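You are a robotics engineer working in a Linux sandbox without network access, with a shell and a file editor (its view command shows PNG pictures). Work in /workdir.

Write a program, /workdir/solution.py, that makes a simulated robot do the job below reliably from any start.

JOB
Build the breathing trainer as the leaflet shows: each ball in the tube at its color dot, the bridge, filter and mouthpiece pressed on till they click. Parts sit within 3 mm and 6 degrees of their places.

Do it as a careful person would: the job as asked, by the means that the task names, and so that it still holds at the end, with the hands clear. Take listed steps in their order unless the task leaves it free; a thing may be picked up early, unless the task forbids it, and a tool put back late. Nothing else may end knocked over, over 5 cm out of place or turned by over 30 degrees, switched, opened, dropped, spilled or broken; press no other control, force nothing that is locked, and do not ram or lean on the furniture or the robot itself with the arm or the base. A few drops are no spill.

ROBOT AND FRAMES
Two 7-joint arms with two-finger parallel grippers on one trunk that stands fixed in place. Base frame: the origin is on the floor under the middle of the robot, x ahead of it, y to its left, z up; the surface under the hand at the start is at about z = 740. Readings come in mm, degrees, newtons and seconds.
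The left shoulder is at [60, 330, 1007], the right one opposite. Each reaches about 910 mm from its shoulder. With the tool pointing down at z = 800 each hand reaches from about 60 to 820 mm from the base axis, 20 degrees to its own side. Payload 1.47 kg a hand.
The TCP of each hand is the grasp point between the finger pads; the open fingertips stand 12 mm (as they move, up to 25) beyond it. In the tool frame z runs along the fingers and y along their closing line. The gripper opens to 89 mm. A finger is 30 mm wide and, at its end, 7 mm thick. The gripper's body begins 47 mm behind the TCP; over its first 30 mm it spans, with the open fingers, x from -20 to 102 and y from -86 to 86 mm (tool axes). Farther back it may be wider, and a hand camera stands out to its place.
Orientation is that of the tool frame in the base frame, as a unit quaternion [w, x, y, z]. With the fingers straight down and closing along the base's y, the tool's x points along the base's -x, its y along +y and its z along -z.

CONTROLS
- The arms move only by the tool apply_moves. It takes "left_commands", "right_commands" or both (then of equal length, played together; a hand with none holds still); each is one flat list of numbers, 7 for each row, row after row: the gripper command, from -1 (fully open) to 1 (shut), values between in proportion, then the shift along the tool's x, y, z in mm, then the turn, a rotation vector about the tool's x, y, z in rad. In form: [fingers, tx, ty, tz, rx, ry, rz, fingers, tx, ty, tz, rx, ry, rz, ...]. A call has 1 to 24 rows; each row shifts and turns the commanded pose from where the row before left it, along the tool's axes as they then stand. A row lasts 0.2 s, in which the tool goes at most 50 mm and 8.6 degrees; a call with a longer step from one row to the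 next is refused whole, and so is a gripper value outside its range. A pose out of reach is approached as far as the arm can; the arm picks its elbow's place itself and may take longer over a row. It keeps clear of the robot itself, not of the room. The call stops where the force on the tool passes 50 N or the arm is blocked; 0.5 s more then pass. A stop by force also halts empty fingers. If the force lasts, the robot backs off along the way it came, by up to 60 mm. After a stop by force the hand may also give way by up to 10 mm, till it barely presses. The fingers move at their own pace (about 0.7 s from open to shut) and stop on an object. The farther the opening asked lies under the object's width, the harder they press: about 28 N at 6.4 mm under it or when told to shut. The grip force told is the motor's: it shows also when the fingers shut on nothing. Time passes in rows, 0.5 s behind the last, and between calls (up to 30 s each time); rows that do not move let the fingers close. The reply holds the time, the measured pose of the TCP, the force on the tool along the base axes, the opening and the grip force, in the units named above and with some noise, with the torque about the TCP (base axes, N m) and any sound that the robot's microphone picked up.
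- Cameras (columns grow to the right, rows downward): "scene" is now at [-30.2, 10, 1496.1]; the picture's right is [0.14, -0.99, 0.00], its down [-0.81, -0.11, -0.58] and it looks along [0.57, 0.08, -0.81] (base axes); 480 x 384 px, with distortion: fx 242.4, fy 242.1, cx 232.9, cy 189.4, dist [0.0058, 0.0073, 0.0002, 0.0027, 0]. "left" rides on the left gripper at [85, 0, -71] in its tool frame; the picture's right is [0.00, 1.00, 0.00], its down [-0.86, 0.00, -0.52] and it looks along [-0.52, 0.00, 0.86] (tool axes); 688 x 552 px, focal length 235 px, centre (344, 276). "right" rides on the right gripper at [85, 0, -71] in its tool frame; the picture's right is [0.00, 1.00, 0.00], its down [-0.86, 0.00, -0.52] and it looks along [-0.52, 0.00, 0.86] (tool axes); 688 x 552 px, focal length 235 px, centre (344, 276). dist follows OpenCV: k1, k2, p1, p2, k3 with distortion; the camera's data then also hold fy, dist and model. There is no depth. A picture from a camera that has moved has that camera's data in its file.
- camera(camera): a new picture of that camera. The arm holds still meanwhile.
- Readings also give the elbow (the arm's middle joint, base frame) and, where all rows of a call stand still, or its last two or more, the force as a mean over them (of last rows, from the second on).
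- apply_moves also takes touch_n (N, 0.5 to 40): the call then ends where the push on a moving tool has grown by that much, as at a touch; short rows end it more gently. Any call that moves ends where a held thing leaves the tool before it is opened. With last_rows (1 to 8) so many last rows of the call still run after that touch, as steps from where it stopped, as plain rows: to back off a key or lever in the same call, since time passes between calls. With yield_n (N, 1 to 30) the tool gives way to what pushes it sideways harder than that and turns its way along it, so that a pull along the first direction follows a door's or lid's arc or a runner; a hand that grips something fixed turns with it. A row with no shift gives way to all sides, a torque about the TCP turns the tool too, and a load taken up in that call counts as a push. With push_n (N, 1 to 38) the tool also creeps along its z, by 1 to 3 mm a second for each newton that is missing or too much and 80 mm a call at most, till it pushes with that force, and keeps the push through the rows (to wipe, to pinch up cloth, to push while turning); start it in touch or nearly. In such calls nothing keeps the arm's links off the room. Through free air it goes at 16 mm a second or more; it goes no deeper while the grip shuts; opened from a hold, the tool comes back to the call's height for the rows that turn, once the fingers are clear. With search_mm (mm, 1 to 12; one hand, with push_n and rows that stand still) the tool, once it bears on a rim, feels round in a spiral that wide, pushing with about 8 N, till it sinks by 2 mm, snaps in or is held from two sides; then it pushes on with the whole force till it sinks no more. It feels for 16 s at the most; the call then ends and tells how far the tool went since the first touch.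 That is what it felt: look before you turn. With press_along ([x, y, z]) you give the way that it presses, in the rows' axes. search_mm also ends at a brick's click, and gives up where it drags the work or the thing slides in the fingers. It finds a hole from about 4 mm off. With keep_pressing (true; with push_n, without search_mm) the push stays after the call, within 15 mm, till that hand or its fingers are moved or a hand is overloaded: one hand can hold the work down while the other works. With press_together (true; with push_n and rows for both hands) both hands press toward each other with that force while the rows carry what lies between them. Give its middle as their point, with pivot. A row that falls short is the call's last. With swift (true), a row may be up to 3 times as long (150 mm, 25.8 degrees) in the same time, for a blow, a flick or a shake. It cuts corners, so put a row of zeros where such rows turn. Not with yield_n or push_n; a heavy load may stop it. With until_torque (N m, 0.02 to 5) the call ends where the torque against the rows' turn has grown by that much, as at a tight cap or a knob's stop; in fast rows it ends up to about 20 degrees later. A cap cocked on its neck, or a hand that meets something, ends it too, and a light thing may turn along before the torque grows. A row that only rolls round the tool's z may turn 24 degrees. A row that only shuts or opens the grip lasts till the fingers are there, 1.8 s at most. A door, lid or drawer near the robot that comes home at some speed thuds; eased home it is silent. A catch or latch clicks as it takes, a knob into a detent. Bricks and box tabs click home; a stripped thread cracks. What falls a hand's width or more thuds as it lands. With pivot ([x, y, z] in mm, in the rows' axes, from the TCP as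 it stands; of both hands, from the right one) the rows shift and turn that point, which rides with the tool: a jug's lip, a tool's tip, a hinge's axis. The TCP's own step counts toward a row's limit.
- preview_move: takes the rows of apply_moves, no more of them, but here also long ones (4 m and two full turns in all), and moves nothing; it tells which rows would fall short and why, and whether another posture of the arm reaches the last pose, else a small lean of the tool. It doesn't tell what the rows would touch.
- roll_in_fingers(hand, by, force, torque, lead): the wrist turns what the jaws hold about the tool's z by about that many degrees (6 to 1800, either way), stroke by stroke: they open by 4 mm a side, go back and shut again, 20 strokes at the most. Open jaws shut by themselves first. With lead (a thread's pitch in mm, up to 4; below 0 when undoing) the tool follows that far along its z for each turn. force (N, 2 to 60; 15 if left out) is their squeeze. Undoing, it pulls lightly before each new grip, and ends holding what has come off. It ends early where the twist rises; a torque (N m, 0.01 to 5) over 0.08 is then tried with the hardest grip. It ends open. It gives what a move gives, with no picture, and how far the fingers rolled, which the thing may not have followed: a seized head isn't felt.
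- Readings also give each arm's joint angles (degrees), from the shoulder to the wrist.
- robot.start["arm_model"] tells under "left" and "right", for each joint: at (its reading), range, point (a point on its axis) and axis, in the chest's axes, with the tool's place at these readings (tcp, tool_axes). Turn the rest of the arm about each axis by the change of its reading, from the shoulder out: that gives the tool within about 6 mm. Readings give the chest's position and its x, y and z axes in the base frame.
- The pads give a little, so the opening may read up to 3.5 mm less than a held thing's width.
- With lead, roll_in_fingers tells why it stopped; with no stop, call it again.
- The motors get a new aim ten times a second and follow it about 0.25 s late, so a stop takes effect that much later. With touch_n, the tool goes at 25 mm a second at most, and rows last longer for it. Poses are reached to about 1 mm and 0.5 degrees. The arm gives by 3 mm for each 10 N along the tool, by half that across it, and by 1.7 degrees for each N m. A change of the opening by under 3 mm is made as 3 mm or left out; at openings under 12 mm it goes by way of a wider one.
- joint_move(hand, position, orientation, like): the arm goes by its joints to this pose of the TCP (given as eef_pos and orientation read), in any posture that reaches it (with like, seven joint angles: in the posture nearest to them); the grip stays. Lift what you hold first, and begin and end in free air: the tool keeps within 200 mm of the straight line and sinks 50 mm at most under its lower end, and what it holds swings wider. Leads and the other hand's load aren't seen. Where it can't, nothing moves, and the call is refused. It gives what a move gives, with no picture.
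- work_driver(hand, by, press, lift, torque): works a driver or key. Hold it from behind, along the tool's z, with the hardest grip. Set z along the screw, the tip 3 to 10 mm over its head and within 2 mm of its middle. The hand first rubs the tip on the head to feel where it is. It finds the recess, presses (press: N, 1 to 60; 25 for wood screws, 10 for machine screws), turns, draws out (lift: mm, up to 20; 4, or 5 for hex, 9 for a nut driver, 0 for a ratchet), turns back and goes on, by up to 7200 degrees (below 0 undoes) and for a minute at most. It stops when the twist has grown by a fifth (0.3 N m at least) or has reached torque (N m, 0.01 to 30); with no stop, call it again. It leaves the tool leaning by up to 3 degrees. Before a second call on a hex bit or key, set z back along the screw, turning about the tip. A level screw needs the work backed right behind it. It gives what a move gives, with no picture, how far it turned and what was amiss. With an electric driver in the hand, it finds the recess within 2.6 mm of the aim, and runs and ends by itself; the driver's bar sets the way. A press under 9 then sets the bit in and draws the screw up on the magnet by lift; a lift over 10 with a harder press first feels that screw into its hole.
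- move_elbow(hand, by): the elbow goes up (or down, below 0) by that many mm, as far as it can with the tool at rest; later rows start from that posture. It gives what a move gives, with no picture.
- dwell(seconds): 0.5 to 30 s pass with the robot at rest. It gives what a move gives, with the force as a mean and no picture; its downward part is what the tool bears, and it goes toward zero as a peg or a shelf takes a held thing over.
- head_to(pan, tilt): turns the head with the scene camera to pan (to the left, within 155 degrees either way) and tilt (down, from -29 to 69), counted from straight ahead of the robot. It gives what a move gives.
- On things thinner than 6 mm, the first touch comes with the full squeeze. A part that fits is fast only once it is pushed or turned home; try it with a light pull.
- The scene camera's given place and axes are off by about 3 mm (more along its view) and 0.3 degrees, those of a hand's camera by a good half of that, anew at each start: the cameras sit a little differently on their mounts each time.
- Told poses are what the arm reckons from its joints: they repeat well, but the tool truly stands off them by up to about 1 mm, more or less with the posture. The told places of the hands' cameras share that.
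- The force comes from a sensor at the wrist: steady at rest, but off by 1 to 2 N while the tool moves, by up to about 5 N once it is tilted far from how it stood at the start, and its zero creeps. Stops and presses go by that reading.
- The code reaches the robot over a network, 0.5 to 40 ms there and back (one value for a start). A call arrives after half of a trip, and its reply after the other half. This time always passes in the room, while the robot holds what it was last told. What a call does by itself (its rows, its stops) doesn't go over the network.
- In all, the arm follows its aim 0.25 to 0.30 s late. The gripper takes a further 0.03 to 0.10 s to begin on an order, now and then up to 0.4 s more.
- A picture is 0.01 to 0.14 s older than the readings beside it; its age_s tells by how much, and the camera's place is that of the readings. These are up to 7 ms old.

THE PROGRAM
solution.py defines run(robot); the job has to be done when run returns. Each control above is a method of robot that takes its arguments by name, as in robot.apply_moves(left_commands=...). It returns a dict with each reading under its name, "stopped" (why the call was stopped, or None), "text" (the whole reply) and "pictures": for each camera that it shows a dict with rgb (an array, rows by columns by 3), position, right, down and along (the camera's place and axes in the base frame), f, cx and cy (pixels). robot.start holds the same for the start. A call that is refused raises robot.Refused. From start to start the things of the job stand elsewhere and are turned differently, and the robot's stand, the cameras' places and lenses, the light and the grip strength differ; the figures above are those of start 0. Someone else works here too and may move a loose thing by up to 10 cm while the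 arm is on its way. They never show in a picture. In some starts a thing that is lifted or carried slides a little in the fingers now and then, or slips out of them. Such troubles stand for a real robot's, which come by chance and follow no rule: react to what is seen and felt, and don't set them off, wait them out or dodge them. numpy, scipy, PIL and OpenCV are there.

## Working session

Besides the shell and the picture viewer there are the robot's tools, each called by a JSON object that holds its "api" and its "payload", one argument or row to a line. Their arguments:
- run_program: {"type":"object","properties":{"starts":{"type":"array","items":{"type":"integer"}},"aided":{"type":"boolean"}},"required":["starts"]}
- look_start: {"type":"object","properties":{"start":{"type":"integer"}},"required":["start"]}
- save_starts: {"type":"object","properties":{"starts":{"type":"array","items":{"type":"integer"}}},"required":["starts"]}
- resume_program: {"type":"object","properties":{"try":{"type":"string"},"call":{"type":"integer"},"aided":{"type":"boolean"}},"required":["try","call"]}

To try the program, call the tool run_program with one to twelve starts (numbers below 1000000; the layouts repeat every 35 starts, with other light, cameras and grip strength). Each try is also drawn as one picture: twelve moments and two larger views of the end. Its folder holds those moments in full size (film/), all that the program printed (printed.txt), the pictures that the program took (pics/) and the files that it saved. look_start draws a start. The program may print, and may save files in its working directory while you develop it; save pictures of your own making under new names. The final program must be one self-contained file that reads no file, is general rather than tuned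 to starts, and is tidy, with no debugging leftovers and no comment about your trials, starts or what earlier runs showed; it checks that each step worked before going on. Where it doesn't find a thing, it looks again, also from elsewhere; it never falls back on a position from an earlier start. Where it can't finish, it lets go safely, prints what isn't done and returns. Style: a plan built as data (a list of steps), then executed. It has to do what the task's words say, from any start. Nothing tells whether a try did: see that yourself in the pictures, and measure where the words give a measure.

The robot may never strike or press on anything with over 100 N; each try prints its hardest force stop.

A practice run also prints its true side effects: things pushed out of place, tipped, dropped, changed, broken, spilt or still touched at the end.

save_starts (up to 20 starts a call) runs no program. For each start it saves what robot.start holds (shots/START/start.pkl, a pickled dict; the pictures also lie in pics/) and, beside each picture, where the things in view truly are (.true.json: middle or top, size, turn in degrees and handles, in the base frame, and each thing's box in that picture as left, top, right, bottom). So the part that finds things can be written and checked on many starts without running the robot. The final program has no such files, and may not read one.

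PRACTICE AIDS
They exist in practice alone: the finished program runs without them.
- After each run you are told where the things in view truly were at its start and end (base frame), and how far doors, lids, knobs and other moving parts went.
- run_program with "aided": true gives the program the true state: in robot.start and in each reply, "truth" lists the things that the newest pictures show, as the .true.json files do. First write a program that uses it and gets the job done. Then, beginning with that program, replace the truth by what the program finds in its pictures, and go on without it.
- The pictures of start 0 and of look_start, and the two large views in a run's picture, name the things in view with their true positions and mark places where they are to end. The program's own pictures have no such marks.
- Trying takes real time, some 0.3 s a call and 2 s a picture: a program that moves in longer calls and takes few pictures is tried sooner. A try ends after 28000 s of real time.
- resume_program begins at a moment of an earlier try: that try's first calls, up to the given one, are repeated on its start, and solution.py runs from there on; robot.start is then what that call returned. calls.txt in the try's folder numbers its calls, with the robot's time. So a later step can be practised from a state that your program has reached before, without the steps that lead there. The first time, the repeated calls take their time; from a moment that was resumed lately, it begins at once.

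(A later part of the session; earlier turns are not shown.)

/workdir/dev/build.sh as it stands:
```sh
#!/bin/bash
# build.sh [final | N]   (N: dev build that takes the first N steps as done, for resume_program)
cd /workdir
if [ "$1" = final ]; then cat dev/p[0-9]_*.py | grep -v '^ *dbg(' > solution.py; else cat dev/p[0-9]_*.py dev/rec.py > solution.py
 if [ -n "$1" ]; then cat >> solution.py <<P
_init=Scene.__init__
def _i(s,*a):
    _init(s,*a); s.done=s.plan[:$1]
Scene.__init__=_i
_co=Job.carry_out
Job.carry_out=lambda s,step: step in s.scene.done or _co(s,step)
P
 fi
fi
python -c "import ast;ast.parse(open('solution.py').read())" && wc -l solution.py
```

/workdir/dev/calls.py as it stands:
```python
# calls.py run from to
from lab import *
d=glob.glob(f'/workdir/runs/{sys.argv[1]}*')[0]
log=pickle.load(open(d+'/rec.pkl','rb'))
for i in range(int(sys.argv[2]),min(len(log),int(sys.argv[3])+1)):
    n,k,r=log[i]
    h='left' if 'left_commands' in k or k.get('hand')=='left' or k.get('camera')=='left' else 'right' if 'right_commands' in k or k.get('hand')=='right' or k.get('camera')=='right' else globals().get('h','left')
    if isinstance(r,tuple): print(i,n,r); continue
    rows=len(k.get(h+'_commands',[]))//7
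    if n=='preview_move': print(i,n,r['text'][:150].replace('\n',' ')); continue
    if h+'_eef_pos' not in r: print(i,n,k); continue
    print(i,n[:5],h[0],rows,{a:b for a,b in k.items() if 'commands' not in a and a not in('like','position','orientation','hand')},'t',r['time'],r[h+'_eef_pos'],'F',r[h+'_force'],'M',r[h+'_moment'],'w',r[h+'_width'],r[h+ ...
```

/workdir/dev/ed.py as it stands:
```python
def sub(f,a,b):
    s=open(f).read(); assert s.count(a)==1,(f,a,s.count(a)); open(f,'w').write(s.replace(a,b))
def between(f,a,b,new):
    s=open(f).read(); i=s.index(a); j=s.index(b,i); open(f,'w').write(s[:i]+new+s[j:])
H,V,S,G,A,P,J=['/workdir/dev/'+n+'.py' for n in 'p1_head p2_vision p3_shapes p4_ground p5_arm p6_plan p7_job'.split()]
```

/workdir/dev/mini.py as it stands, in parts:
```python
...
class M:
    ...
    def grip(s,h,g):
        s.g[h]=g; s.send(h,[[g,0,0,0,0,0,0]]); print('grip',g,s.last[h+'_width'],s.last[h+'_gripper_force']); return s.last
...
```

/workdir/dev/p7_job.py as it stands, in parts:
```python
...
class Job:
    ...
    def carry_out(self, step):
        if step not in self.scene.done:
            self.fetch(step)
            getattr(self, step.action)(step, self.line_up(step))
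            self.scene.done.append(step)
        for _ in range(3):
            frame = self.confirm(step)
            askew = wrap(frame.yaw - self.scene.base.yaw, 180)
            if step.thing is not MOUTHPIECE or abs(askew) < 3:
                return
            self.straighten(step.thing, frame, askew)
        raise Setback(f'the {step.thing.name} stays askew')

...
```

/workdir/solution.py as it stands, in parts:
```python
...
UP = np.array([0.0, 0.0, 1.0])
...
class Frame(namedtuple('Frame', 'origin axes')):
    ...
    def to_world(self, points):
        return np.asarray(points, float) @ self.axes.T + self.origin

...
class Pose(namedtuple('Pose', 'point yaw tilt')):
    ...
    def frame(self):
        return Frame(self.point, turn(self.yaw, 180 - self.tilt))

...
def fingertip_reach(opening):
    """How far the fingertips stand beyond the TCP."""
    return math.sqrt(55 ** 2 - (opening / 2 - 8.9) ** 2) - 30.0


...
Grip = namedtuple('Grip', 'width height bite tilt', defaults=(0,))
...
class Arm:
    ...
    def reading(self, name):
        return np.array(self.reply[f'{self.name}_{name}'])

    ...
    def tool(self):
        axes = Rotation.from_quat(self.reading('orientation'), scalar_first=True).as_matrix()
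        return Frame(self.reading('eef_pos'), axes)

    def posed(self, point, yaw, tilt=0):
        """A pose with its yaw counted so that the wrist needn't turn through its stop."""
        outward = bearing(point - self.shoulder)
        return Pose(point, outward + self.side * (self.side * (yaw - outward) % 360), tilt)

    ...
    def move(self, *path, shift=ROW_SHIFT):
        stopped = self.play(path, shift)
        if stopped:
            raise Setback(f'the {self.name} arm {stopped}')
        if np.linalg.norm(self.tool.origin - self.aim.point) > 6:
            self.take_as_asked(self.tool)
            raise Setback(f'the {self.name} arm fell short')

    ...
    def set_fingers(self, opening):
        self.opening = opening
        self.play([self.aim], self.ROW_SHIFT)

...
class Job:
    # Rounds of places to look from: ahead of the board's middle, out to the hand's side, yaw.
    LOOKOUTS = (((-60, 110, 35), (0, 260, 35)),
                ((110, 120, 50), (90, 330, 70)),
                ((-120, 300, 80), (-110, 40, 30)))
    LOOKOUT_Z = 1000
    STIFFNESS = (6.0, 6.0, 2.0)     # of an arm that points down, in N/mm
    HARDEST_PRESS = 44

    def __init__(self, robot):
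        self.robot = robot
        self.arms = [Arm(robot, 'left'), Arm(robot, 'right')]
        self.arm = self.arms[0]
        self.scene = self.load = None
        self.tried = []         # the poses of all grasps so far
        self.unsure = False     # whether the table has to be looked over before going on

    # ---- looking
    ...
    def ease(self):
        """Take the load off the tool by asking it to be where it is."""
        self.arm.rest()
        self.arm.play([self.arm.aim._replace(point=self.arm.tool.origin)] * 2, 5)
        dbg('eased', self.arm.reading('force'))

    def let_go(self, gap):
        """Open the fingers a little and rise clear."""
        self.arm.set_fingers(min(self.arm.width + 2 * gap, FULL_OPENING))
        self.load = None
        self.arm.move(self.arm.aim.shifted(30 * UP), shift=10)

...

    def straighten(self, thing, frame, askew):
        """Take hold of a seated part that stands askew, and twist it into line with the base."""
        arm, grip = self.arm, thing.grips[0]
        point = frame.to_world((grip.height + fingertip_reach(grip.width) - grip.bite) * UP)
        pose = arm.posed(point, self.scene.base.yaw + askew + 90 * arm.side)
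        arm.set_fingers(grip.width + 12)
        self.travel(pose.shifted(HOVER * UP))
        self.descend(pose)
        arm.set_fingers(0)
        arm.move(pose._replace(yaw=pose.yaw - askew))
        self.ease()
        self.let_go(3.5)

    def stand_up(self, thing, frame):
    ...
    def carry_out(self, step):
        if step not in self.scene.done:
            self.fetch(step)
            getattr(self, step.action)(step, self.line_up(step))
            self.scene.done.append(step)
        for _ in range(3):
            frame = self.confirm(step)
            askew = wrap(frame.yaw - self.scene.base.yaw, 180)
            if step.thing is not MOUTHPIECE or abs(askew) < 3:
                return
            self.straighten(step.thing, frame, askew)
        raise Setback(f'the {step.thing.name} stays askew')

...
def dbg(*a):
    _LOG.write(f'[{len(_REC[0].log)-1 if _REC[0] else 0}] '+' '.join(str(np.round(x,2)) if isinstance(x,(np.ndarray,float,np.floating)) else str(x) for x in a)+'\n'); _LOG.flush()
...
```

View /workdir/runs/020_start218/film.png

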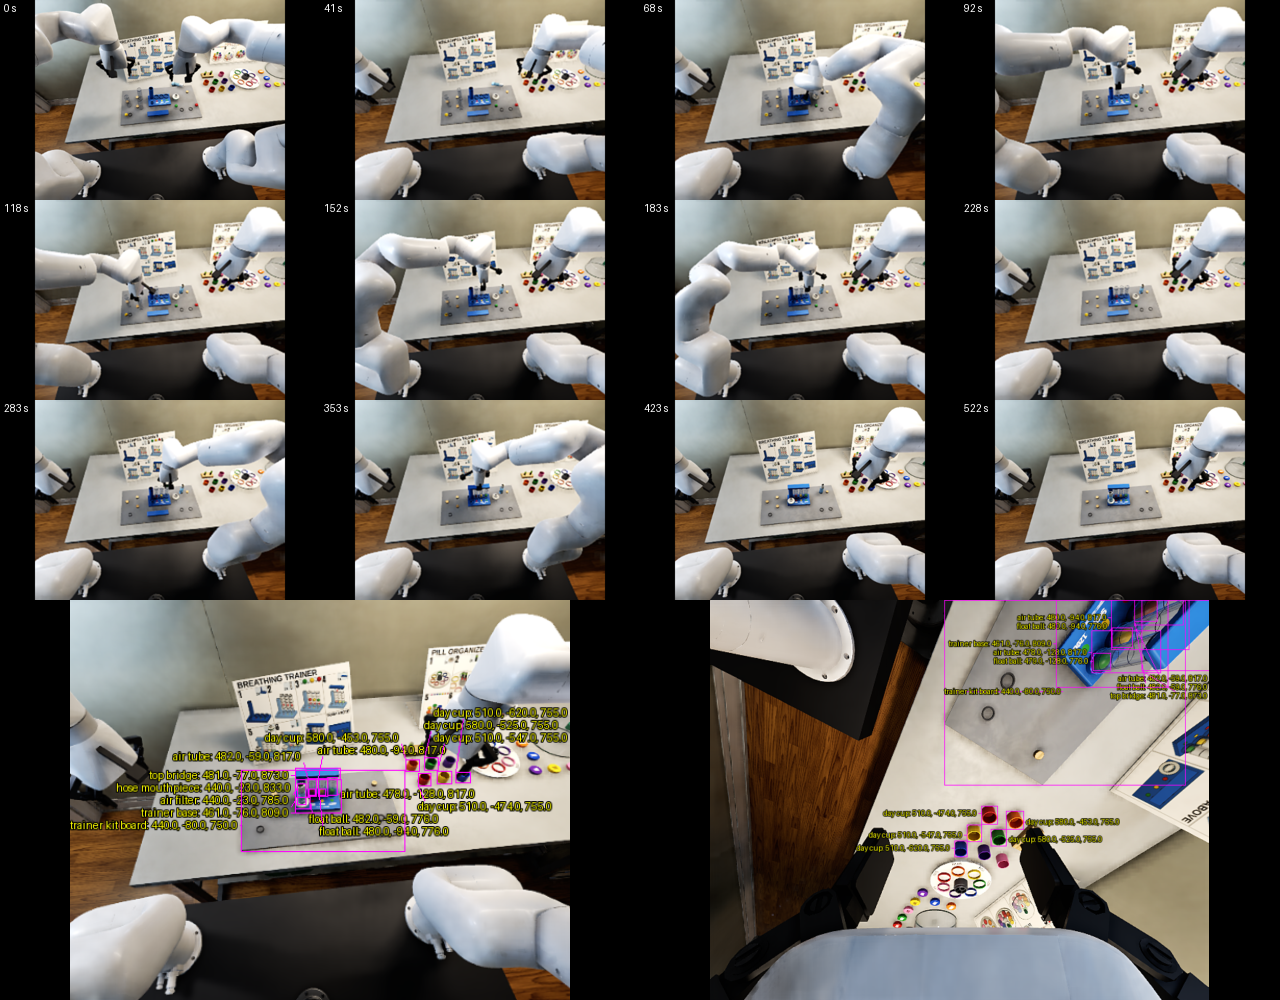

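```bash
cd /workdir && dev/py dev/calls.py 020_start218 59 68 | cut -c1-330; cat dev/p3_shapes.py
```

```text
59 apply r 3 {} t 489.6 [440.9, -22.8, 906.0] F [0.0, -0.3, -0.3] M [0.04, 0.02, -0.01] w 23.7 0.1  
60 apply r 1 {} t 490.4 [440.2, -23.3, 929.1] F [0.2, 0.0, -0.1] M [0.01, 0.06, -0.01] w 23.7 0.2  
61 apply r 1 {} t 491.6 [441.2, -23.2, 929.6] F [0.2, 0.0, -0.4] M [0.01, 0.04, -0.01] w 88.3 0.1  
62 dwell r 0 {'seconds': 0.5} t 492.6 [441.2, -23.2, 929.6] F [0.0, -0.1, -0.5] M [0.03, 0.02, -0.01] w 88.3 0.0  
63 camera {'camera': 'right'}
64 apply r 1 {} t 494.1 [441.2, -23.2, 929.6] F [-0.1, -0.3, -0.6] M [0.06, 0.01, -0.01] w 29.1 0.1  
65 apply r 2 {} t 495.1 [440.7, -22.0, 926.3] F [0.2, -0.3, -0.1] M [0.07, 0.05, -0.01] w 29.1 0.1  
66 apply r 10 {'touch_n': 5} t 497.1 [440.3, -21.3, 901.0] F [-0.3, -0.1, 0.2] M [0.02, 0.06, 0.0] w 29.1 0.1 stopped in row 7 (right hand): the force on the tool changed by as much as was asked; the commanded pose now lies on the row's line, as far along as the tool got 
67 apply r 3 {} t 498.2 [440.9, -21.7, 926.4] F [0.3, 0.3, 0.1] M [-0.03, 0.05, -0.01] w 29.1 0.1  
68 apply r 1 {} t 499.4 [440.4, -21.7, 925.6] F [0.2, 0.5, -0.1] M [-0.05, 0.04, 0.0] w 88.8 0.1  


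# ------------------------------------------------------------------ the robot's hand

FULL_OPENING = 88.7
CAMERA_MOUNT = Frame(vec(85, 0, -71), turn(0, -31.1) @ turn(90))


def fingertip_reach(opening):
    """How far the fingertips stand beyond the TCP."""
    return math.sqrt(55 ** 2 - (opening / 2 - 8.9) ** 2) - 30.0


def block(first, second, gap=7):
    """Points that fill the body between two rectangles (z, x from, x to, y from, y to)."""
    points = []
    for z, *sides in np.linspace(first, second, 2 + int(abs(first[0] - second[0]) / gap)):
        xs, ys = (np.linspace(a, b, 2 + int(abs(b - a) / gap)) for a, b in (sides[:2], sides[2:]))
        points += [(x, y, z) for x in xs for y in ys]
    return np.array(points)


@lru_cache
def hand_blocks(opening):
    """The hand in the tool frame: what its camera sees of it, and the rest."""
    tip, pad = fingertip_reach(opening), opening / 2
    finger = [block((tip, -15, 15, pad, pad + 8), (tip - 37, -15, 15, pad, pad + 8), 4),
              block((tip - 15, -13, 13, pad + 7, pad + 14), (tip - 48, -13, 13, pad + 7, pad + 14)),
              block((tip - 42, -18, 18, pad + 4, pad + 17), (-70, -18, 18, pad + 4, pad + 42))]
    in_sight = finger + [part * (1, -1, 1) for part in finger]
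    in_sight.append(block((-47, -20, 20, -52, 52), (-80, -30, 30, -52, 52), 10))
    return in_sight, [block((-80, -58, 35, -52, 52), (-150, -58, 40, -45, 45), 14),
                      block((-150, -48, 48, -48, 48), (-290, -55, 55, -55, 55), 24),
                      block((-74, 85, 102, -25, 25), (-97, 30, 113, -25, 25), 10)]


def open_fingers():
    """The outlines of the fully open fingers, by which a hand's camera is gauged."""
    groups = []
    for side in (1, -1):
        pad = side * FULL_OPENING / 2
        groups += [
            stroke('edge', 0.12, (15, pad + side * 3, 10.65), (15, pad + side * 6.5, 10.65), 4),
            stroke('edge', 0.1, (15, pad + side * 8.2, 9), (15, pad + side * 8.2, -1)),
            stroke('edge', 0.1, (12, pad, 9.4), (-11, pad, 9.4)),
            stroke('edge', 0.1, (-13.15, pad, 6), (-13.15, pad, -18)),
            stroke('black', 0.1, (15, pad + side * 4, 7), (15, pad + side * 4, -18))]
    return Shape(*groups)


FINGERS = open_fingers()


# ------------------------------------------------------------------ the kit

TABLE_Z, BOARD_Z = 740.0, 749.0
BOARD_HALF = (135, 260)
DOT_X, SOCKET_X = -10, 20           # in the base's frame: x away from its front, y to its left
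SLOTS = (17, -17, -51)              # y of the three dots and sockets, from the column on
COLUMN, PORT = (20, 51), (-24, 51)
PLATE_HALF, PLATE_Z, SOCKET_Z, PORT_Z, COLUMN_Z = (44, 76), 15.5, 24.0, 28.5, 121.0
BALL_COLOURS = ('red', 'yellow', 'green')
LEAFLET_HALF, LEAFLET_RISE, LEAFLET_LEAN = 210, 306, 30


def base_shape():
    groups = [*outline('edge', 0.16, (43.7, 75.5), 14.7, 'far'), *outline('blue', 0.15, (39, 71), PLATE_Z, gap=25),
              *outline('blue', -0.25, (54, 86), 0, 'near', gap=25),
              ring('edge', 0.06, 7.5, PORT_Z, at=PORT, count=12), flanks('blue', 0.08, 9, 50, 115, COLUMN)]
    for y in SLOTS:
        groups += [ring('edge', 0.13, 5.8, PLATE_Z, at=(DOT_X, y), count=16),
                   ring('warm', 0.07, 2.5, PLATE_Z, at=(DOT_X, y), count=4),
                   ring('edge', 0.03, 15.25, SOCKET_Z, at=(SOCKET_X, y), count=12)]
    return Shape(*groups)


def tube_shape():
    return Shape(ring('line', 0.1, 14, 2, count=24), ring('edge', 0.12, 14, 0.3, count=24),
                 ring('line', 0.14, 14, 103, count=24), ring('edge', 0.18, 14, 104.7, count=24),
                 ring('band', 0.1, 14, 103, count=16), flanks('band', 0.07, 12.5, 8, 97, count=8),
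                 *[ring('line', 0.05, 14, z, count=12) for z in (26.25, 52.5, 78.75)],
                 flanks('edge', 0.22, 14.15, 8, 97, count=8),
                 flanks('edge', -0.08, 14.2, -34, -16, count=3), flanks('edge', -0.08, 14.2, 121, 139, count=3))


def lying_tube_shape():
    return Shape(*[ring(cue, 0.13, 14, z, count=24) for cue in ('line', 'band') for z in (2, 103)],
                 *[ring('line', 0.09, 14, z, count=16) for z in (26.25, 52.5, 78.75)],
                 flanks('line', 0.07, 13.75, 8, 97, count=8), flanks('edge', 0.14, 14.2, 8, 97, count=8),
                 flanks('edge', -0.07, 14.2, -34, -16, count=3), flanks('edge', -0.07, 14.2, 121, 139, count=3))


def ball_shape(colour):
    return Shape(ring('edge', 0.4, 11, 0), ring(colour, 0.3, 8.5, 0, count=10),
                 ring(colour, 0.3, 4, 0, count=5), ring(colour, -0.7, 14.5, 0, count=12), spherical=True)


def bridge_shape():
    return Shape(*outline('edge', 0.45, (16, 68), 18.8, 'far', 8), *outline('edge', 0.7, (16, 68), 11.5, 'near', 8),
                 *outline('edge', -0.25, (18.7, 70.7), 11.5, 'near', 8),
                 *outline('blue', 0.4, (11, 63), 19), *outline('blue', -0.5, (27, 79), 15))


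def filter_shape():
    return Shape(ring('edge', 0.22, 23.2, 24.1, 'far', count=32),
                 *[ring('edge', 0.1, 23.1, z, 'near', count=32) for z in (16.1, 19, 20.9, 24.1)],
                 ring('edge', 0.2, 7.6, 39), flanks('edge', 0.06, 10.4, 28, 36, count=4),
                 ring('edge', 0.12, 10.4, 26, 'near'), ring('edge', 0.25, 13.5, 0, 'overhung'),
                 ring('white', 0.25, 18, 25, count=12), ring('white', -0.15, 31, 20, count=16))


def mouthpiece_shape():
    tip = (8.5, 13.6)
    return Shape(flanks('edge', 0.12, 14, 2, 15, count=4), flanks('edge', 0.14, 12.3, 24, 54),
                 flanks('edge', 0.12, tip, 62, 83, count=5),
                 ring('edge', 0.12, 13.7, 0.3, 'bottom'), ring('edge', 0.1, 13.7, 16.3, 'near'),
                 ring('edge', 0.06, tip, 58.5, 'near'), ring('edge', 0.12, tip, 85.2, 'top'),
                 ring('edge', 0.16, (6.55, 10.2), 85.2, 'hole', count=24),
                 *[ring('teal', 0.12, 12.5 if z < 17 else 11, z, 'near', count=10) for z in (2, 12, 28, 44, 54)],
                 *[ring('teal', -0.17, 8, z, 'recessed', count=10) for z in (63, 72, 82)],
                 flanks('teal', -0.2, 18, 5, 52))


def board_shape():
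    inner, outer = np.subtract(BOARD_HALF, 9), np.add(BOARD_HALF, 14)
    return Shape(*outline('edge', 0.5, BOARD_HALF, 0, gap=20), *outline('white', 0.5, outer, -5, gap=30),
                 *outline('white', -0.5, inner, 0, gap=30))


def leaflet_shape():
    """The leaflet by its blue prints; its origin is the middle of its lower edge."""
    def on_face(spots):
        return [(0, y, rise) for y, rise in spots] @ turn(0, LEAFLET_LEAN).T
    prints = [(y + dy, rise) for dy in (-22, 0, 22) for y, rise in (
        (150, 170), (50, 170), (-50, 170), (-148, 167), (150, 33), (50, 33), (-50, 44), (-150, 85))]
    gaps = [(y, rise) for y in (-200, -100, 0, 100, 200) for rise in (20, 80, 145, 215)]
    gaps += [(y, rise) for y in (-150, -50, 50, 150) for rise in (8, 140)]
    return Shape(marks('blue', 1, on_face(prints + [(170, 210), (-60, 106), (-150, 230), (-175, 52)])),
                 marks('blue', -1, on_face(gaps)))


def rod(radius, low, high, at=(0, 0)):
    points = block((low, -radius, radius, -radius, radius), (high, -radius, radius, -radius, radius), 1.9)
    return points[np.hypot(*points[:, :2].T) <= radius + 0.3] + (*at, 0)


def slab(half, low, high):
    sides = (-half[0], half[0], -half[1], half[1])
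    return block((low, *sides), (high, *sides), 1.9)


def sphere(radius):
    points = rod(radius, -radius, radius)
    return points[np.linalg.norm(points, axis=1) <= radius + 0.3]


def yaws(period, step):
    return tuple(range(-period // 2, period // 2, step))


# One way to rest: the looks and the pitch, how high the thing's middle then is, the yaws that
# look different, the leeway of a fit (along, across, up; roll, pitch, yaw), the least true score.
Rest = namedtuple('Rest', 'shape pitch height yaws leeway sure')
ROUND = (0,)

# One way to take an upright thing: its width there, the height of that place on it, how far
# from the fingertips that lies, and the tool's tilt.
Grip = namedtuple('Grip', 'width height bite tilt', defaults=(0,))


@dataclass(frozen=True, eq=False)
class Thing:
    name: str
    rests: tuple            # the upright one first
    colour: str = None      # what its middle looks like
    length: float = 0
    body: np.ndarray = None
    grips: tuple = ()       # the best one first
    waists: tuple = ()      # where to take it when it lies: width, distance from its foot

    @property
    def square(self):
        """Whether its yaw matters; the fingers then close along its x."""
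        return self.rests[0].yaws is not ROUND

    @property
    def shape(self):
        return self.rests[0].shape

    @property
    def middle(self):
        return vec(0, 0, self.length / 2)

    def rest_at(self, frame):
        return min(self.rests, key=lambda rest: abs(rest.pitch - frame.lean))

    def lies(self, frame):
        return self.rest_at(frame).pitch > 0

    def shown_by(self, match):
        return match.score > self.rest_at(match.frame).sure


BOARD = Thing('board', (Rest(board_shape(), 0, 9, yaws(40, 4), (8, 8, 0, 0, 0, 2), 0.3),))
LEAFLET = Thing('leaflet', (Rest(leaflet_shape(), 0, 0, yaws(90, 6), (8, 8, 0, 0, 0, 3), 0.45),))
BASE = Thing('base', (Rest(base_shape(), 0, 0, yaws(360, 12), (3, 3, 0, 0, 0, 2), 0.45),), 'blue',
             body=np.vstack([slab(PLATE_HALF, 0, PLATE_Z), rod(14, 0, COLUMN_Z, COLUMN), rod(11, 0, PORT_Z, PORT),
                             *[rod(17, 0, SOCKET_Z, (SOCKET_X, y)) for y in SLOTS]]))
TUBE = Thing('tube', (Rest(tube_shape(), 0, 52.5, ROUND, (2, 2, 0, 0, 0, 0), 0.18),
                      Rest(lying_tube_shape(), 90, 14, yaws(180, 12), (2, 2, 2, 0, 2, 3), 0.22)),
             None, 105, rod(14, 0, 105), (Grip(28, 92, 13),), ((28, 55), (28, 72), (28, 88), (28, 25)))
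BRIDGE = Thing('bridge', (Rest(bridge_shape(), 0, 10.5, yaws(180, 12), (3, 3, 0, 0, 0, 3), 0.5),),
               'blue', 21, slab((16, 68), 0, 21), (Grip(32, 15, 10),))
FILTER = Thing('filter', (Rest(filter_shape(), 0, 19.5, ROUND, (3, 3, 0, 0, 0, 0), 0.45),), None, 39,
               np.vstack([rod(13.5, 0, 15), rod(23, 15, 25), rod(11, 25, 39)]),
               (Grip(46, 20, 11.5, 22), Grip(22, 33.5, 4.5, 10)))
MOUTHPIECE = Thing('mouthpiece', (Rest(mouthpiece_shape(), 0, 42.5, yaws(180, 45), (2, 2, 0, 0, 0, 25), 0.35),
                                  Rest(mouthpiece_shape(), 90, 14, yaws(360, 15), (3, 3, 3, 45, 5, 5), 0.33)),
                   'teal', 85, np.vstack([rod(13.5, 0, 17), rod(12, 17, 85)]),
                   (Grip(17, 72, 12),), ((24, 37), (24, 47), (27, 9)))
BALLS = {colour: Thing(f'{colour} ball', (Rest(ball_shape(colour), 0, 11, ROUND, (3, 3, 0, 0, 0, 0), 0.52),),
                       colour, 0, sphere(11), (Grip(22, 0, 8), Grip(22, 0, 5)))
         for colour in BALL_COLOURS}


def refit(thing, views, frame, scale=1.0):
    """Fit a resting thing anew, near where it was."""
    rest = thing.rest_at(frame)
    heading = bearing(frame.axes[:, 2]) if rest.pitch else frame.yaw
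    return fit(rest.shape, views, frame, vec(*rest.leeway) * scale, turn(heading), thing.middle)


def locate(thing, views, frame):
    """Fit a resting thing whose place is known only roughly; a lying mouthpiece may point either way."""
    guesses = [frame]
    if thing is MOUTHPIECE and thing.lies(frame):
        guesses.append(frame.times(Frame(58 * UP, turn(0, 180))))
    return max((refit(thing, views, refit(thing, views, guess, 1.5).frame, 0.7) for guess in guesses),
               key=lambda match: match.score)


def search(thing, rest, views, spots, most=2):
    """The best separate matches of a thing that rests on one of these spots, best first."""
    hubs = spots.reshape(-1, 3) + rest.height * UP
    if thing.colour:
        shown = [(view.sample(view.cue(thing.colour, SOFT), uv), view.sample(view.clear, uv))
                 for view in views for uv in [view.project(hubs)]]
        hubs = hubs[sum(fits * clear for fits, clear in shown) > 0.25 * sum(clear for _, clear in shown)]
    if not len(hubs):
        return []
    hubs, headings = np.repeat(hubs, len(rest.yaws), axis=0), np.tile(vec(*rest.yaws), len(hubs))
    chance = np.random.default_rng(0)
    for keep, jitter in ((60, 1.0), (30, 0.5), (most, 0.0)):
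        angles = np.stack([np.full_like(headings, rest.pitch), headings], 1)
        axes = Rotation.from_euler('yz', angles, degrees=True).as_matrix()
        origins = hubs - axes @ thing.middle
        order, best = np.argsort(-rest.shape.score(views, origins, axes, SOFT)), []
        while len(order) and len(best) < keep:
            best.append(order[0])
            order = order[np.linalg.norm(hubs[order] - hubs[order[0]], axis=1) > (6 if jitter else 20)]
        steps = chance.normal(size=(len(best) * 60, 4)) * jitter * (*rest.leeway[:2], 0, rest.leeway[5])
        hubs, headings = np.repeat(hubs[best], 60, 0) + steps[:, :3], np.repeat(headings[best], 60) + steps[:, 3]
    matches = [refit(thing, views, Frame(origins[i], axes[i])) for i in best]
    if rest.pitch:
        matches += [locate(thing, views, match.frame) for match in matches if match.score > 0.8 * rest.sure]
    return sorted(matches, key=lambda match: -match.score)
```

```bash
cd /workdir/dev && python - <<'E'
from ed import *
sub(J,'''        arm, grip = self.arm, thing.grips[0]
        point = frame.to_world((grip.height + fingertip_reach(grip.width) - grip.bite) * UP)
        pose = arm.posed(point, self.scene.base.yaw + askew + 90 * arm.side)
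        arm.set_fingers(grip.width + 12)
''','''        arm, grip = self.arm, self.TWISTING_GRIP
        point = frame.to_world((grip.height + fingertip_reach(grip.width) - grip.bite) * UP)
        pose = arm.posed(point, self.scene.base.yaw + askew)
        arm.set_fingers(grip.width + 14)
''')
sub(J,'''    HARDEST_PRESS = 44
''','''    HARDEST_PRESS = 44
    TWISTING_GRIP = Grip(27, 72, 12)    # on the mouthpiece, the long way: the fingers then pass the bridge
''')
sub(J,'''        arm.move(pose._replace(yaw=pose.yaw - askew))
        self.ease()
        self.let_go(3.5)
''','''        dbg('twist', arm.width, arm.reading('force'), arm.reading('moment'))
        arm.move(pose._replace(yaw=pose.yaw - askew))
        dbg('twisted', arm.width, arm.reading('force'), arm.reading('moment'), arm.tool.yaw - pose.yaw)
        self.ease()
        self.let_go(6)
''')
sub(J,'def straighten(self, thing, frame, askew):','def straighten(self, frame, askew):')
sub(J,'Take hold of a seated part that stands askew, and twist it','Take hold of the seated mouthpiece where it stands askew, and twist it')
sub(J,'self.straighten(step.thing, frame, askew)','self.straighten(frame, askew)')
E
cd /workdir && sed -i 's/Job.carry_out=lambda s,step: step in s.scene.done or _co(s,step)/Job.carry_out=lambda s,step: step in s.scene.plan[:$1] or _co(s,step)/' dev/build.sh && dev/build.sh 8 && cat >> solution.py <<'E'
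_pl=Job.placing
def _p(s,step,yaw,h):
    p=_pl(s,step,yaw,h); return p._replace(yaw=p.yaw+9)
Job.placing=_p
E
```

```text
1703 solution.py
```

{"api": "resume_program", "payload": {
  "try": "019_start218",
  "call": 327
}}

```text
start 218: the program ran to its end; ended at 519 s after 78 calls; force stops 0; side effects: none; picture: runs/021_start218/film.png
truly, at the start (base frame, mm): air tube middle [490.0, 47.0, 801.0], turned 27.0 degrees; float ball middle [391.0, -323.0, 760.0], turned 51.0 degrees; air tube middle [442.0, 127.0, 801.0], turned 102.0 degrees; float ball middle [368.0, 143.0, 760.0], turned -27.0 degrees; air tube middle [415.0, 47.0, 801.0], turned 78.0 degrees; float ball middle [399.0, -187.0, 760.0], turned 180.0 degrees; top bridge middle [355.0, -60.0, 759.0], turned -90.0 degrees; air filter middle [466.0, -196.0, 768.0], turned -3.0 degrees; hose mouthpiece middle [583.0, -234.0, 760.0], turned 61.0 degrees; trainer base middle [458.0, -80.0, 809.0], turned -90.0 degrees; trainer kit board middle [440.0, -80.0, 750.0], turned -90.0 degrees; day cup middle [510.0, -474.0, 755.0], turned -90.0 degrees; day cup middle [580.0, -453.0, 755.0], turned -90.0 degrees; breathing trainer leaflet middle [790.0, -42.0, 873.0], turned -79.0 degrees; timer battery middle [660.0, -467.0, 769.0], turned -90.0 degrees
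truly, at the end (base frame, mm): air tube middle [480.0, -60.0, 817.0], turned 56.0 degrees; float ball middle [481.0, -60.0, 776.0], turned -177.0 degrees; air tube middle [478.0, -128.0, 818.0], turned 117.0 degrees; float ball middle [481.0, -94.0, 776.0], turned -126.0 degrees; air tube middle [480.0, -95.0, 817.0], turned 108.0 degrees; float ball middle [479.0, -128.0, 776.0], turned -93.0 degrees; top bridge middle [480.0, -77.0, 873.0], turned -92.0 degrees; air filter middle [438.0, -25.0, 785.0], turned -130.0 degrees; hose mouthpiece middle [438.0, -24.0, 833.0], turned 87.0 degrees; day cup middle [510.0, -474.0, 755.0], turned -90.0 degrees; day cup middle [510.0, -547.0, 755.0], turned -90.0 degrees; day cup middle [580.0, -453.0, 755.0], turned -90.0 degrees; day cup middle [580.0, -525.0, 755.0], turned -90.0 degrees; trainer base middle [460.0, -77.0, 809.0], turned -92.0 degrees; trainer kit board middle [440.0, -80.0, 750.0], turned -90.0 degrees; day cup middle [510.0, -620.0, 755.0], turned -90.0 degrees
```

```bash
cd /workdir && cat runs/021_start218/dbg.txt | cut -c1-220 | tail -22; cat runs/021_start218/printed.txt
```

```text
[42] host [ 0.4  -0.01  0.  ] 0.64
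[46] thread [0. 0. 0.] short 8.85 off [-0.04  0.12] F [-0.2  0.   0.2] 
[47] push 0.1 [ 0.6 -0.4  3. ] 
[48] push 0.0 [ 0.1 -0.9  4.8] 
[49] push -0.6 [-0.1 -0.4  5.9] 
[50] push 10.95 [-1.  -1.3  7.5] 
[51] push 10.45 [-0.8 -1.5 10.2] 
[52] push 9.85 [-1.4 -1.9 13.3] 
[53] push 8.95 [-2.4 -2.  16.1] 
[54] push 8.55 [-2.1 -2.4 19.9] 
[55] push 4.65 [-0.6 -0.1 15. ] heard: snap
[57] eased [0.3 2.2 0.2]
[63] seated mouthpiece on the filter [-0.46  0.36  0.  ] 7.0 0.52
[63]    edges [-0.57  0.05  0.38] 8.82 0.5
[65] travel right [438.31 -23.51 925.15] 6.54 0 [  14.8    6.5   25.1  116.9   -3.4   57.6 -145.2]
[67] twist 25.9 [ 0.5  0.2 -0.2] [0.05 0.08 0.  ]
[68] twisted 25.9 [0.1 0.6 0.2] [-0.05  0.03  0.04] -8.48
[70] eased [0.4 0.  0.4]
[76] seated mouthpiece on the filter [-0.37  0.57  0.  ] 7.12 0.43
[76]    edges [-0.69 -0.72  0.78] 0.8 0.41
[77] travel right [ 350. -360. 1050.] -60 0 [  -6.6  -37.     0.6  135.9    0.4   81.1 -126.1]
[78] wall 140.51 cpu 8.82
```

```bash
cd /workdir && grep -n "seated\|grasp bridge" runs/019_start218/dbg.txt | cut -c1-120 | head -20; grep -n "seated" runs/019_start216/dbg.txt | cut -c1-120; dev/build.sh 6 && cat >> solution.py <<'E'
_pu=Job.push
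def _p(s,zero,lowest,most):
    return _pu(s,zero,lowest,min(most,8) if s.load else most)
Job.push=_p
E
```

```text
48:[81] seated tube at the red dot [0.49 0.06 0.  ] 0.0 0.28
63:[111] seated tube at the yellow dot [ 0.04 -0.01  0.  ] 0.0 0.31
78:[141] seated tube at the green dot [ 0.28 -0.64  0.  ] 0.0 0.29
90:[167] seated red ball in its tube -110.17 0.65
102:[193] seated yellow ball in its tube 169.16 0.49
114:[219] seated green ball in its tube 43.26 0.87
115:[220] grasp bridge left cost 0.91 [355.92 -59.88 778.54] 89.69 0 48 [ 0.    0.   14.54] refused 0
130:[248] grasp bridge right cost 29.32 [ 334.52 -146.65  778.54] -89.84 0 48 [ 0.    0.   14.54] refused 0
133:[253] grasp bridge right cost 27.24 [ 334.52 -148.16  778.54] -89.64 0 48 [ 0.    0.   14.54] refused 0
148:[280] seated bridge on the tubes [-0.47  0.33  0.  ] 0.06 0.56
177:[328] seated filter on the port [-1.7   0.23  0.  ] 0.0 0.55
200:[367] seated mouthpiece on the filter [-0.13  1.08  0.  ] -0.41 0.53
48:[81] seated tube at the red dot [ 0.14 -0.18  0.  ] 0.0 0.27
67:[116] seated tube at the yellow dot [-0.04  0.39  0.  ] 0.0 0.32
82:[147] seated tube at the green dot [0.7  0.18 0.  ] 0.0 0.29
94:[173] seated red ball in its tube -130.64 0.76
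106:[199] seated yellow ball in its tube 164.85 0.71
154:[289] seated green ball in its tube 47.16 0.73
177:[327] seated bridge on the tubes [0.27 1.73 0.  ] -0.04 0.67
203:[371] seated filter on the port [-0.76  0.15  0.  ] 0.0 0.66
228:[412] seated mouthpiece on the filter [0.15 3.01 0.  ] -0.47 0.49
1703 solution.py
```

{"api": "resume_program", "payload": {
  "try": "019_start216",
  "call": 289
}}

```text
start 216: the program ran to its end; ended at 611 s after 197 calls; force stops 0; side effects: none; picture: runs/022_start216/film.png
truly, at the start (base frame, mm): air tube middle [518.0, 192.0, 801.0], turned 93.0 degrees; float ball middle [241.0, -141.0, 751.0], turned -10.0 degrees; air tube middle [420.0, 240.0, 801.0], turned -90.0 degrees; float ball middle [348.0, 223.0, 760.0], turned -176.0 degrees; air tube middle [375.0, 170.0, 801.0], turned -90.0 degrees; float ball middle [350.0, -120.0, 760.0], turned -94.0 degrees; top bridge middle [283.0, 103.0, 759.0], turned 52.0 degrees; air filter middle [405.0, -120.0, 768.0], turned -90.0 degrees; hose mouthpiece middle [466.0, -234.0, 761.0], turned 164.0 degrees; trainer base middle [408.0, 20.0, 809.0], turned -90.0 degrees; trainer kit board middle [390.0, 20.0, 750.0], turned -90.0 degrees; breathing trainer leaflet middle [734.0, 149.0, 873.0], turned -75.0 degrees
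truly, at the end (base frame, mm): air tube middle [429.0, 3.0, 817.0], turned 105.0 degrees; air tube middle [429.0, -31.0, 817.0], turned -92.0 degrees; air tube middle [430.0, 36.0, 817.0], turned -62.0 degrees; top bridge middle [429.0, 20.0, 873.0], turned 89.0 degrees; air filter middle [386.0, 72.0, 785.0], turned 100.0 degrees; hose mouthpiece middle [387.0, 72.0, 834.0], turned -92.0 degrees; day cup middle [460.0, -374.0, 755.0], turned -90.0 degrees; day cup middle [460.0, -447.0, 755.0], turned -90.0 degrees; day cup middle [530.0, -353.0, 755.0], turned -90.0 degrees; day cup middle [530.0, -425.0, 755.0], turned -90.0 degrees; day cup middle [460.0, -520.0, 755.0], turned -90.0 degrees; day cup middle [530.0, -497.0, 755.0], turned -90.0 degrees; timer battery middle [610.0, -367.0, 769.0], turned -90.0 degrees; timer battery middle [610.0, -413.0, 769.0], turned -90.0 degrees; battery block middle [610.0, -390.0, 749.0], turned -90.0 degrees; day cup middle [603.0, -500.0, 755.0], turned -90.0 degrees
```

```bash
cd /workdir && cat runs/022_start216/dbg.txt | cut -c1-170 | grep -v travel | tail -95; cat runs/022_start216/printed.txt
```

```text
[3] overview [406.61  17.79 749.  ] 0.31 [386.18  17.47 749.  ] 0.63
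[3] leaflet [635.88 118.65 740.  ] 14.65 0.85
[12] lens left [ 1.1   0.86 -1.18]
[23] lens right [ 1.44 -0.42 -0.9 ]
[23] base [407.21  20.09 749.  ] 0.17 0.75
[23]   found bridge [281.6  103.68 759.5 ] 0.0 0.78
[23]   found filter [ 403.8  -119.13  768.5 ] 0.0 0.67
[23]   found mouthpiece [ 367.25 -183.04  791.5 ] 0.0 0.46
[23] survey [('bridge', [282.0, 104.0, 760.0], 0), ('filter', [404.0, -119.0, 768.0], 0), ('mouthpiece', [367.0, -183.0, 792.0], 0)]
[24] grasp bridge left cost 14.52 [286.55 109.96 778.54] 51.79 0 48 [ 8.    0.   14.54] refused 0
[30] hover bridge [282.44 102.81 759.5 ] -38.34 0.0 shift 1.21 score 0.77
[31] grasp bridge left cost 10.79 [287.4  109.08 778.54] 51.66 0 48 [ 8.    0.   14.54] refused 0
[35] closed 32.0 [-0.    0.02 -0.44] [ 0.2  0.1 -0.3]
[36] stance [np.float64(24.166870348743153), np.float64(27.828124697220296)]
[40] in hand bridge foot off [-0.11 -0.23  0.06] turn [-0.16 -1.13 -0.  ] score 0.31 0.31 w 32.0 
[40] base [408.3   18.34 749.  ] -0.24 0.74
[44] thread [0. 0. 0.] short 1.73 off [0.49 0.54] F [-0.3  0.1  1.1] 
[45] push 6.53 [0.5 2.  2.3] 
[46] push 6.23 [-1.2  2.6  5.9] 
[47] push 6.13 [-0.5  1.7  7.6] 
[48] push 6.03 [-0.9  2.3  9.4] 
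[50] eased [1.4 2.3 1.3]
[59] push 6.53 [-1.7  1.3  5.9] 
[60] push 6.43 [-2.   1.9  9.2] 
[61] push 6.33 [-2.2  1.5 12.3] 
[62] push 6.23 [-3.3  2.4 17.8] 
[63] push 6.13 [-3.8  3.4 21.3] 
[64] push 5.43 [-4.   3.6 25. ] 
[65] push 5.03 [-4.9  3.5 28.8] heard: snap
[67] eased [0.  0.5 2.6]
[72] seated bridge on the tubes [0.75 1.   0.  ] -0.18 0.5
[73] grasp filter right cost 9.51 [ 408.02 -120.26  779.81] -195.0 22 54 [ 0.    0.   11.66] refused 0
[79] hover filter [ 405.34 -120.23  768.5 ] 0.0 0.0 shift 1.89 score 0.62
[80] grasp filter right cost 8.01 [ 409.56 -121.36  779.81] -195.0 22 54 [ 0.    0.   11.66] refused 0
[84] closed 45.6 [ 0.74  0.36 -0.01] [0.6 0.2 0. ]
[85] stance [np.float64(1.4219337857123635), np.float64(25.31451031284011), np.float64(13.75444171009656)]
[90] in hand filter foot off [ 0.16 -0.08 -0.01] turn [-0.01  0.5   0.  ] score 0.43 0.43 w 45.6 
[90] base [408.87  19.35 749.  ] 0.16 0.72
[94] in hand filter foot off [-0.37 -0.14 -0.03] turn [-0.16  0.48  0.  ] score 0.43 0.43 w 45.6 
[94] base [409.13  19.16 749.  ] 0.18 0.69
[98] thread [0. 0. 0.] short 10.95 off [-0.16  0.52] F [-0.2 -0.3  0.2] 
[99] push 6.45 [-1.8 -1.7  2.7] 
[100] push 3.45 [-0.3  1.2 -0.4] 
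[101] push 2.35 [-0.4  0.2 -0.2] 
[102] push 1.45 [-0.1  0.  -0.2] 
[103] push -0.85 [ 0.1 -0.2 -0.2] 
[104] push 7.75 [ 0.1 -0.1 -0.2] 
[105] push 6.25 [ 0.1 -0.1  2.1] 
[106] push 6.15 [-0.2 -0.9  4.8] 
[107] push 6.15 [-0.7 -2.1  7.4] 
[108] push 6.05 [-1.1 -2.1 10.8] 
[110] eased [-1.4 -0.2  0.6]
[119] push 9.45 [-0.2  0.   3.4] 
[120] push 9.15 [-1.5 -1.9  9.7] 
[121] push 8.55 [-2.2 -2.4 13.3] 
[122] push 7.85 [-2.3 -3.9 17.6] heard: snap
[124] eased [-0.1 -0.4  2.7]
[129] seated filter on the port [0.51 0.62 0.  ] 0.0 0.57
[130] grasp mouthpiece right cost 1.36 [ 367.25 -183.04  834.  ] -93.12 0 33 [ 0.  0. 13.] refused 0
[134] hover mouthpiece [ 368.22 -183.19  791.5 ] -2.32 0.0 shift 0.98 score 0.48
[135] grasp mouthpiece right cost 0.32 [ 368.22 -183.19  834.  ] -92.32 0 33 [ 0.  0. 13.] refused 0
[139] closed 16.8 [ 0.48  0.09 -0.4 ] [ 0.6  0.2 -0.1]
[140] stance [np.float64(14.535117813328254), np.float64(14.03527752748741)]
[144] in hand mouthpiece foot off [ 0.38 -0.32  0.04] turn [-0.22  0.13 -1.71] score 0.4 0.4 w 16.8 
[144] host [1.26 1.75 0.  ] 0.65
[148] in hand mouthpiece foot off [ 0.03 -0.01 -0.01] turn [0.   0.01 0.27] score 0.38 0.38 w 16.8 
[148] host [ 0.09 -0.29  0.  ] 0.68
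[152] thread [0. 0. 0.] short 8.73 off [-0.34  0.22] F [ 0.  -0.2  0.4] 
[153] push 13.73 [-0.1 -0.5  2.6] 
[154] push 13.43 [-0.5 -1.2  5.9] 
[155] push 13.03 [-0.8 -1.1  7.3] 
[156] push 12.53 [-1.2 -1.4  9.2] 
[158] eased [0.6 0.2 0.2]
[166] push 14.02 [-0.2 -0.5  3.7] 
[167] push 13.12 [-0.1 -0.9  7.7] 
[168] push 12.72 [-0.3 -1.2 10.6] 
[169] push 10.02 [-0.4 -1.4 10.7] 
[170] push 9.92 [-0.6 -1.7 14.4] 
[171] push 9.42 [-0.6 -2.1 18.7] 
[172] push 9.12 [-0.6 -2.6 22. ] 
[173] push 8.62 [-0.5 -2.9 25.4] 
[174] push 8.22 [-0.2 -3.5 28.7] 
[175] push 4.32 [-0.3 -3.8 26.7] heard: snap
[177] eased [0.5 0.2 0.2]
[182] seated mouthpiece on the filter [0.95 0.37 0.  ] 0.66 0.45
[182]    edges [-0.06  0.06 -0.95] 3.06 0.42
[186] twist 26.0 [0.5 0.3 0. ] [-0.03  0.08  0.  ]
[187] twisted 26.0 [0.6 0.2 0. ] [-0.06  0.04  0.06] -3.12
[189] eased [ 0.5  0.1 -0.1]
[195] seated mouthpiece on the filter [0.72 0.06 0.  ] -2.29 0.43
[195]    edges [-0.43  0.22 -0.75] -2.1 0.34
[197] wall 349.83 cpu 15.13
```

```bash
cd /workdir && sed -i 's/abs(askew) < 3:/abs(askew) < 3.5:/' dev/p7_job.py && dev/build.sh && cat dev/sum.sh
```

```text
1697 solution.py
#!/bin/bash
# sum.sh RUN : short summary of each start's dbg
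for d in /workdir/runs/$1*; do echo "== $(basename $d)"; grep -E "SETBACK|Traceback|Error|wall|snap$" $d/dbg.txt | cut -c1-150; echo "threads: $(grep -c thread $d/dbg.txt) surveys: $(grep -c '] survey' $d/dbg.txt)"; done
```

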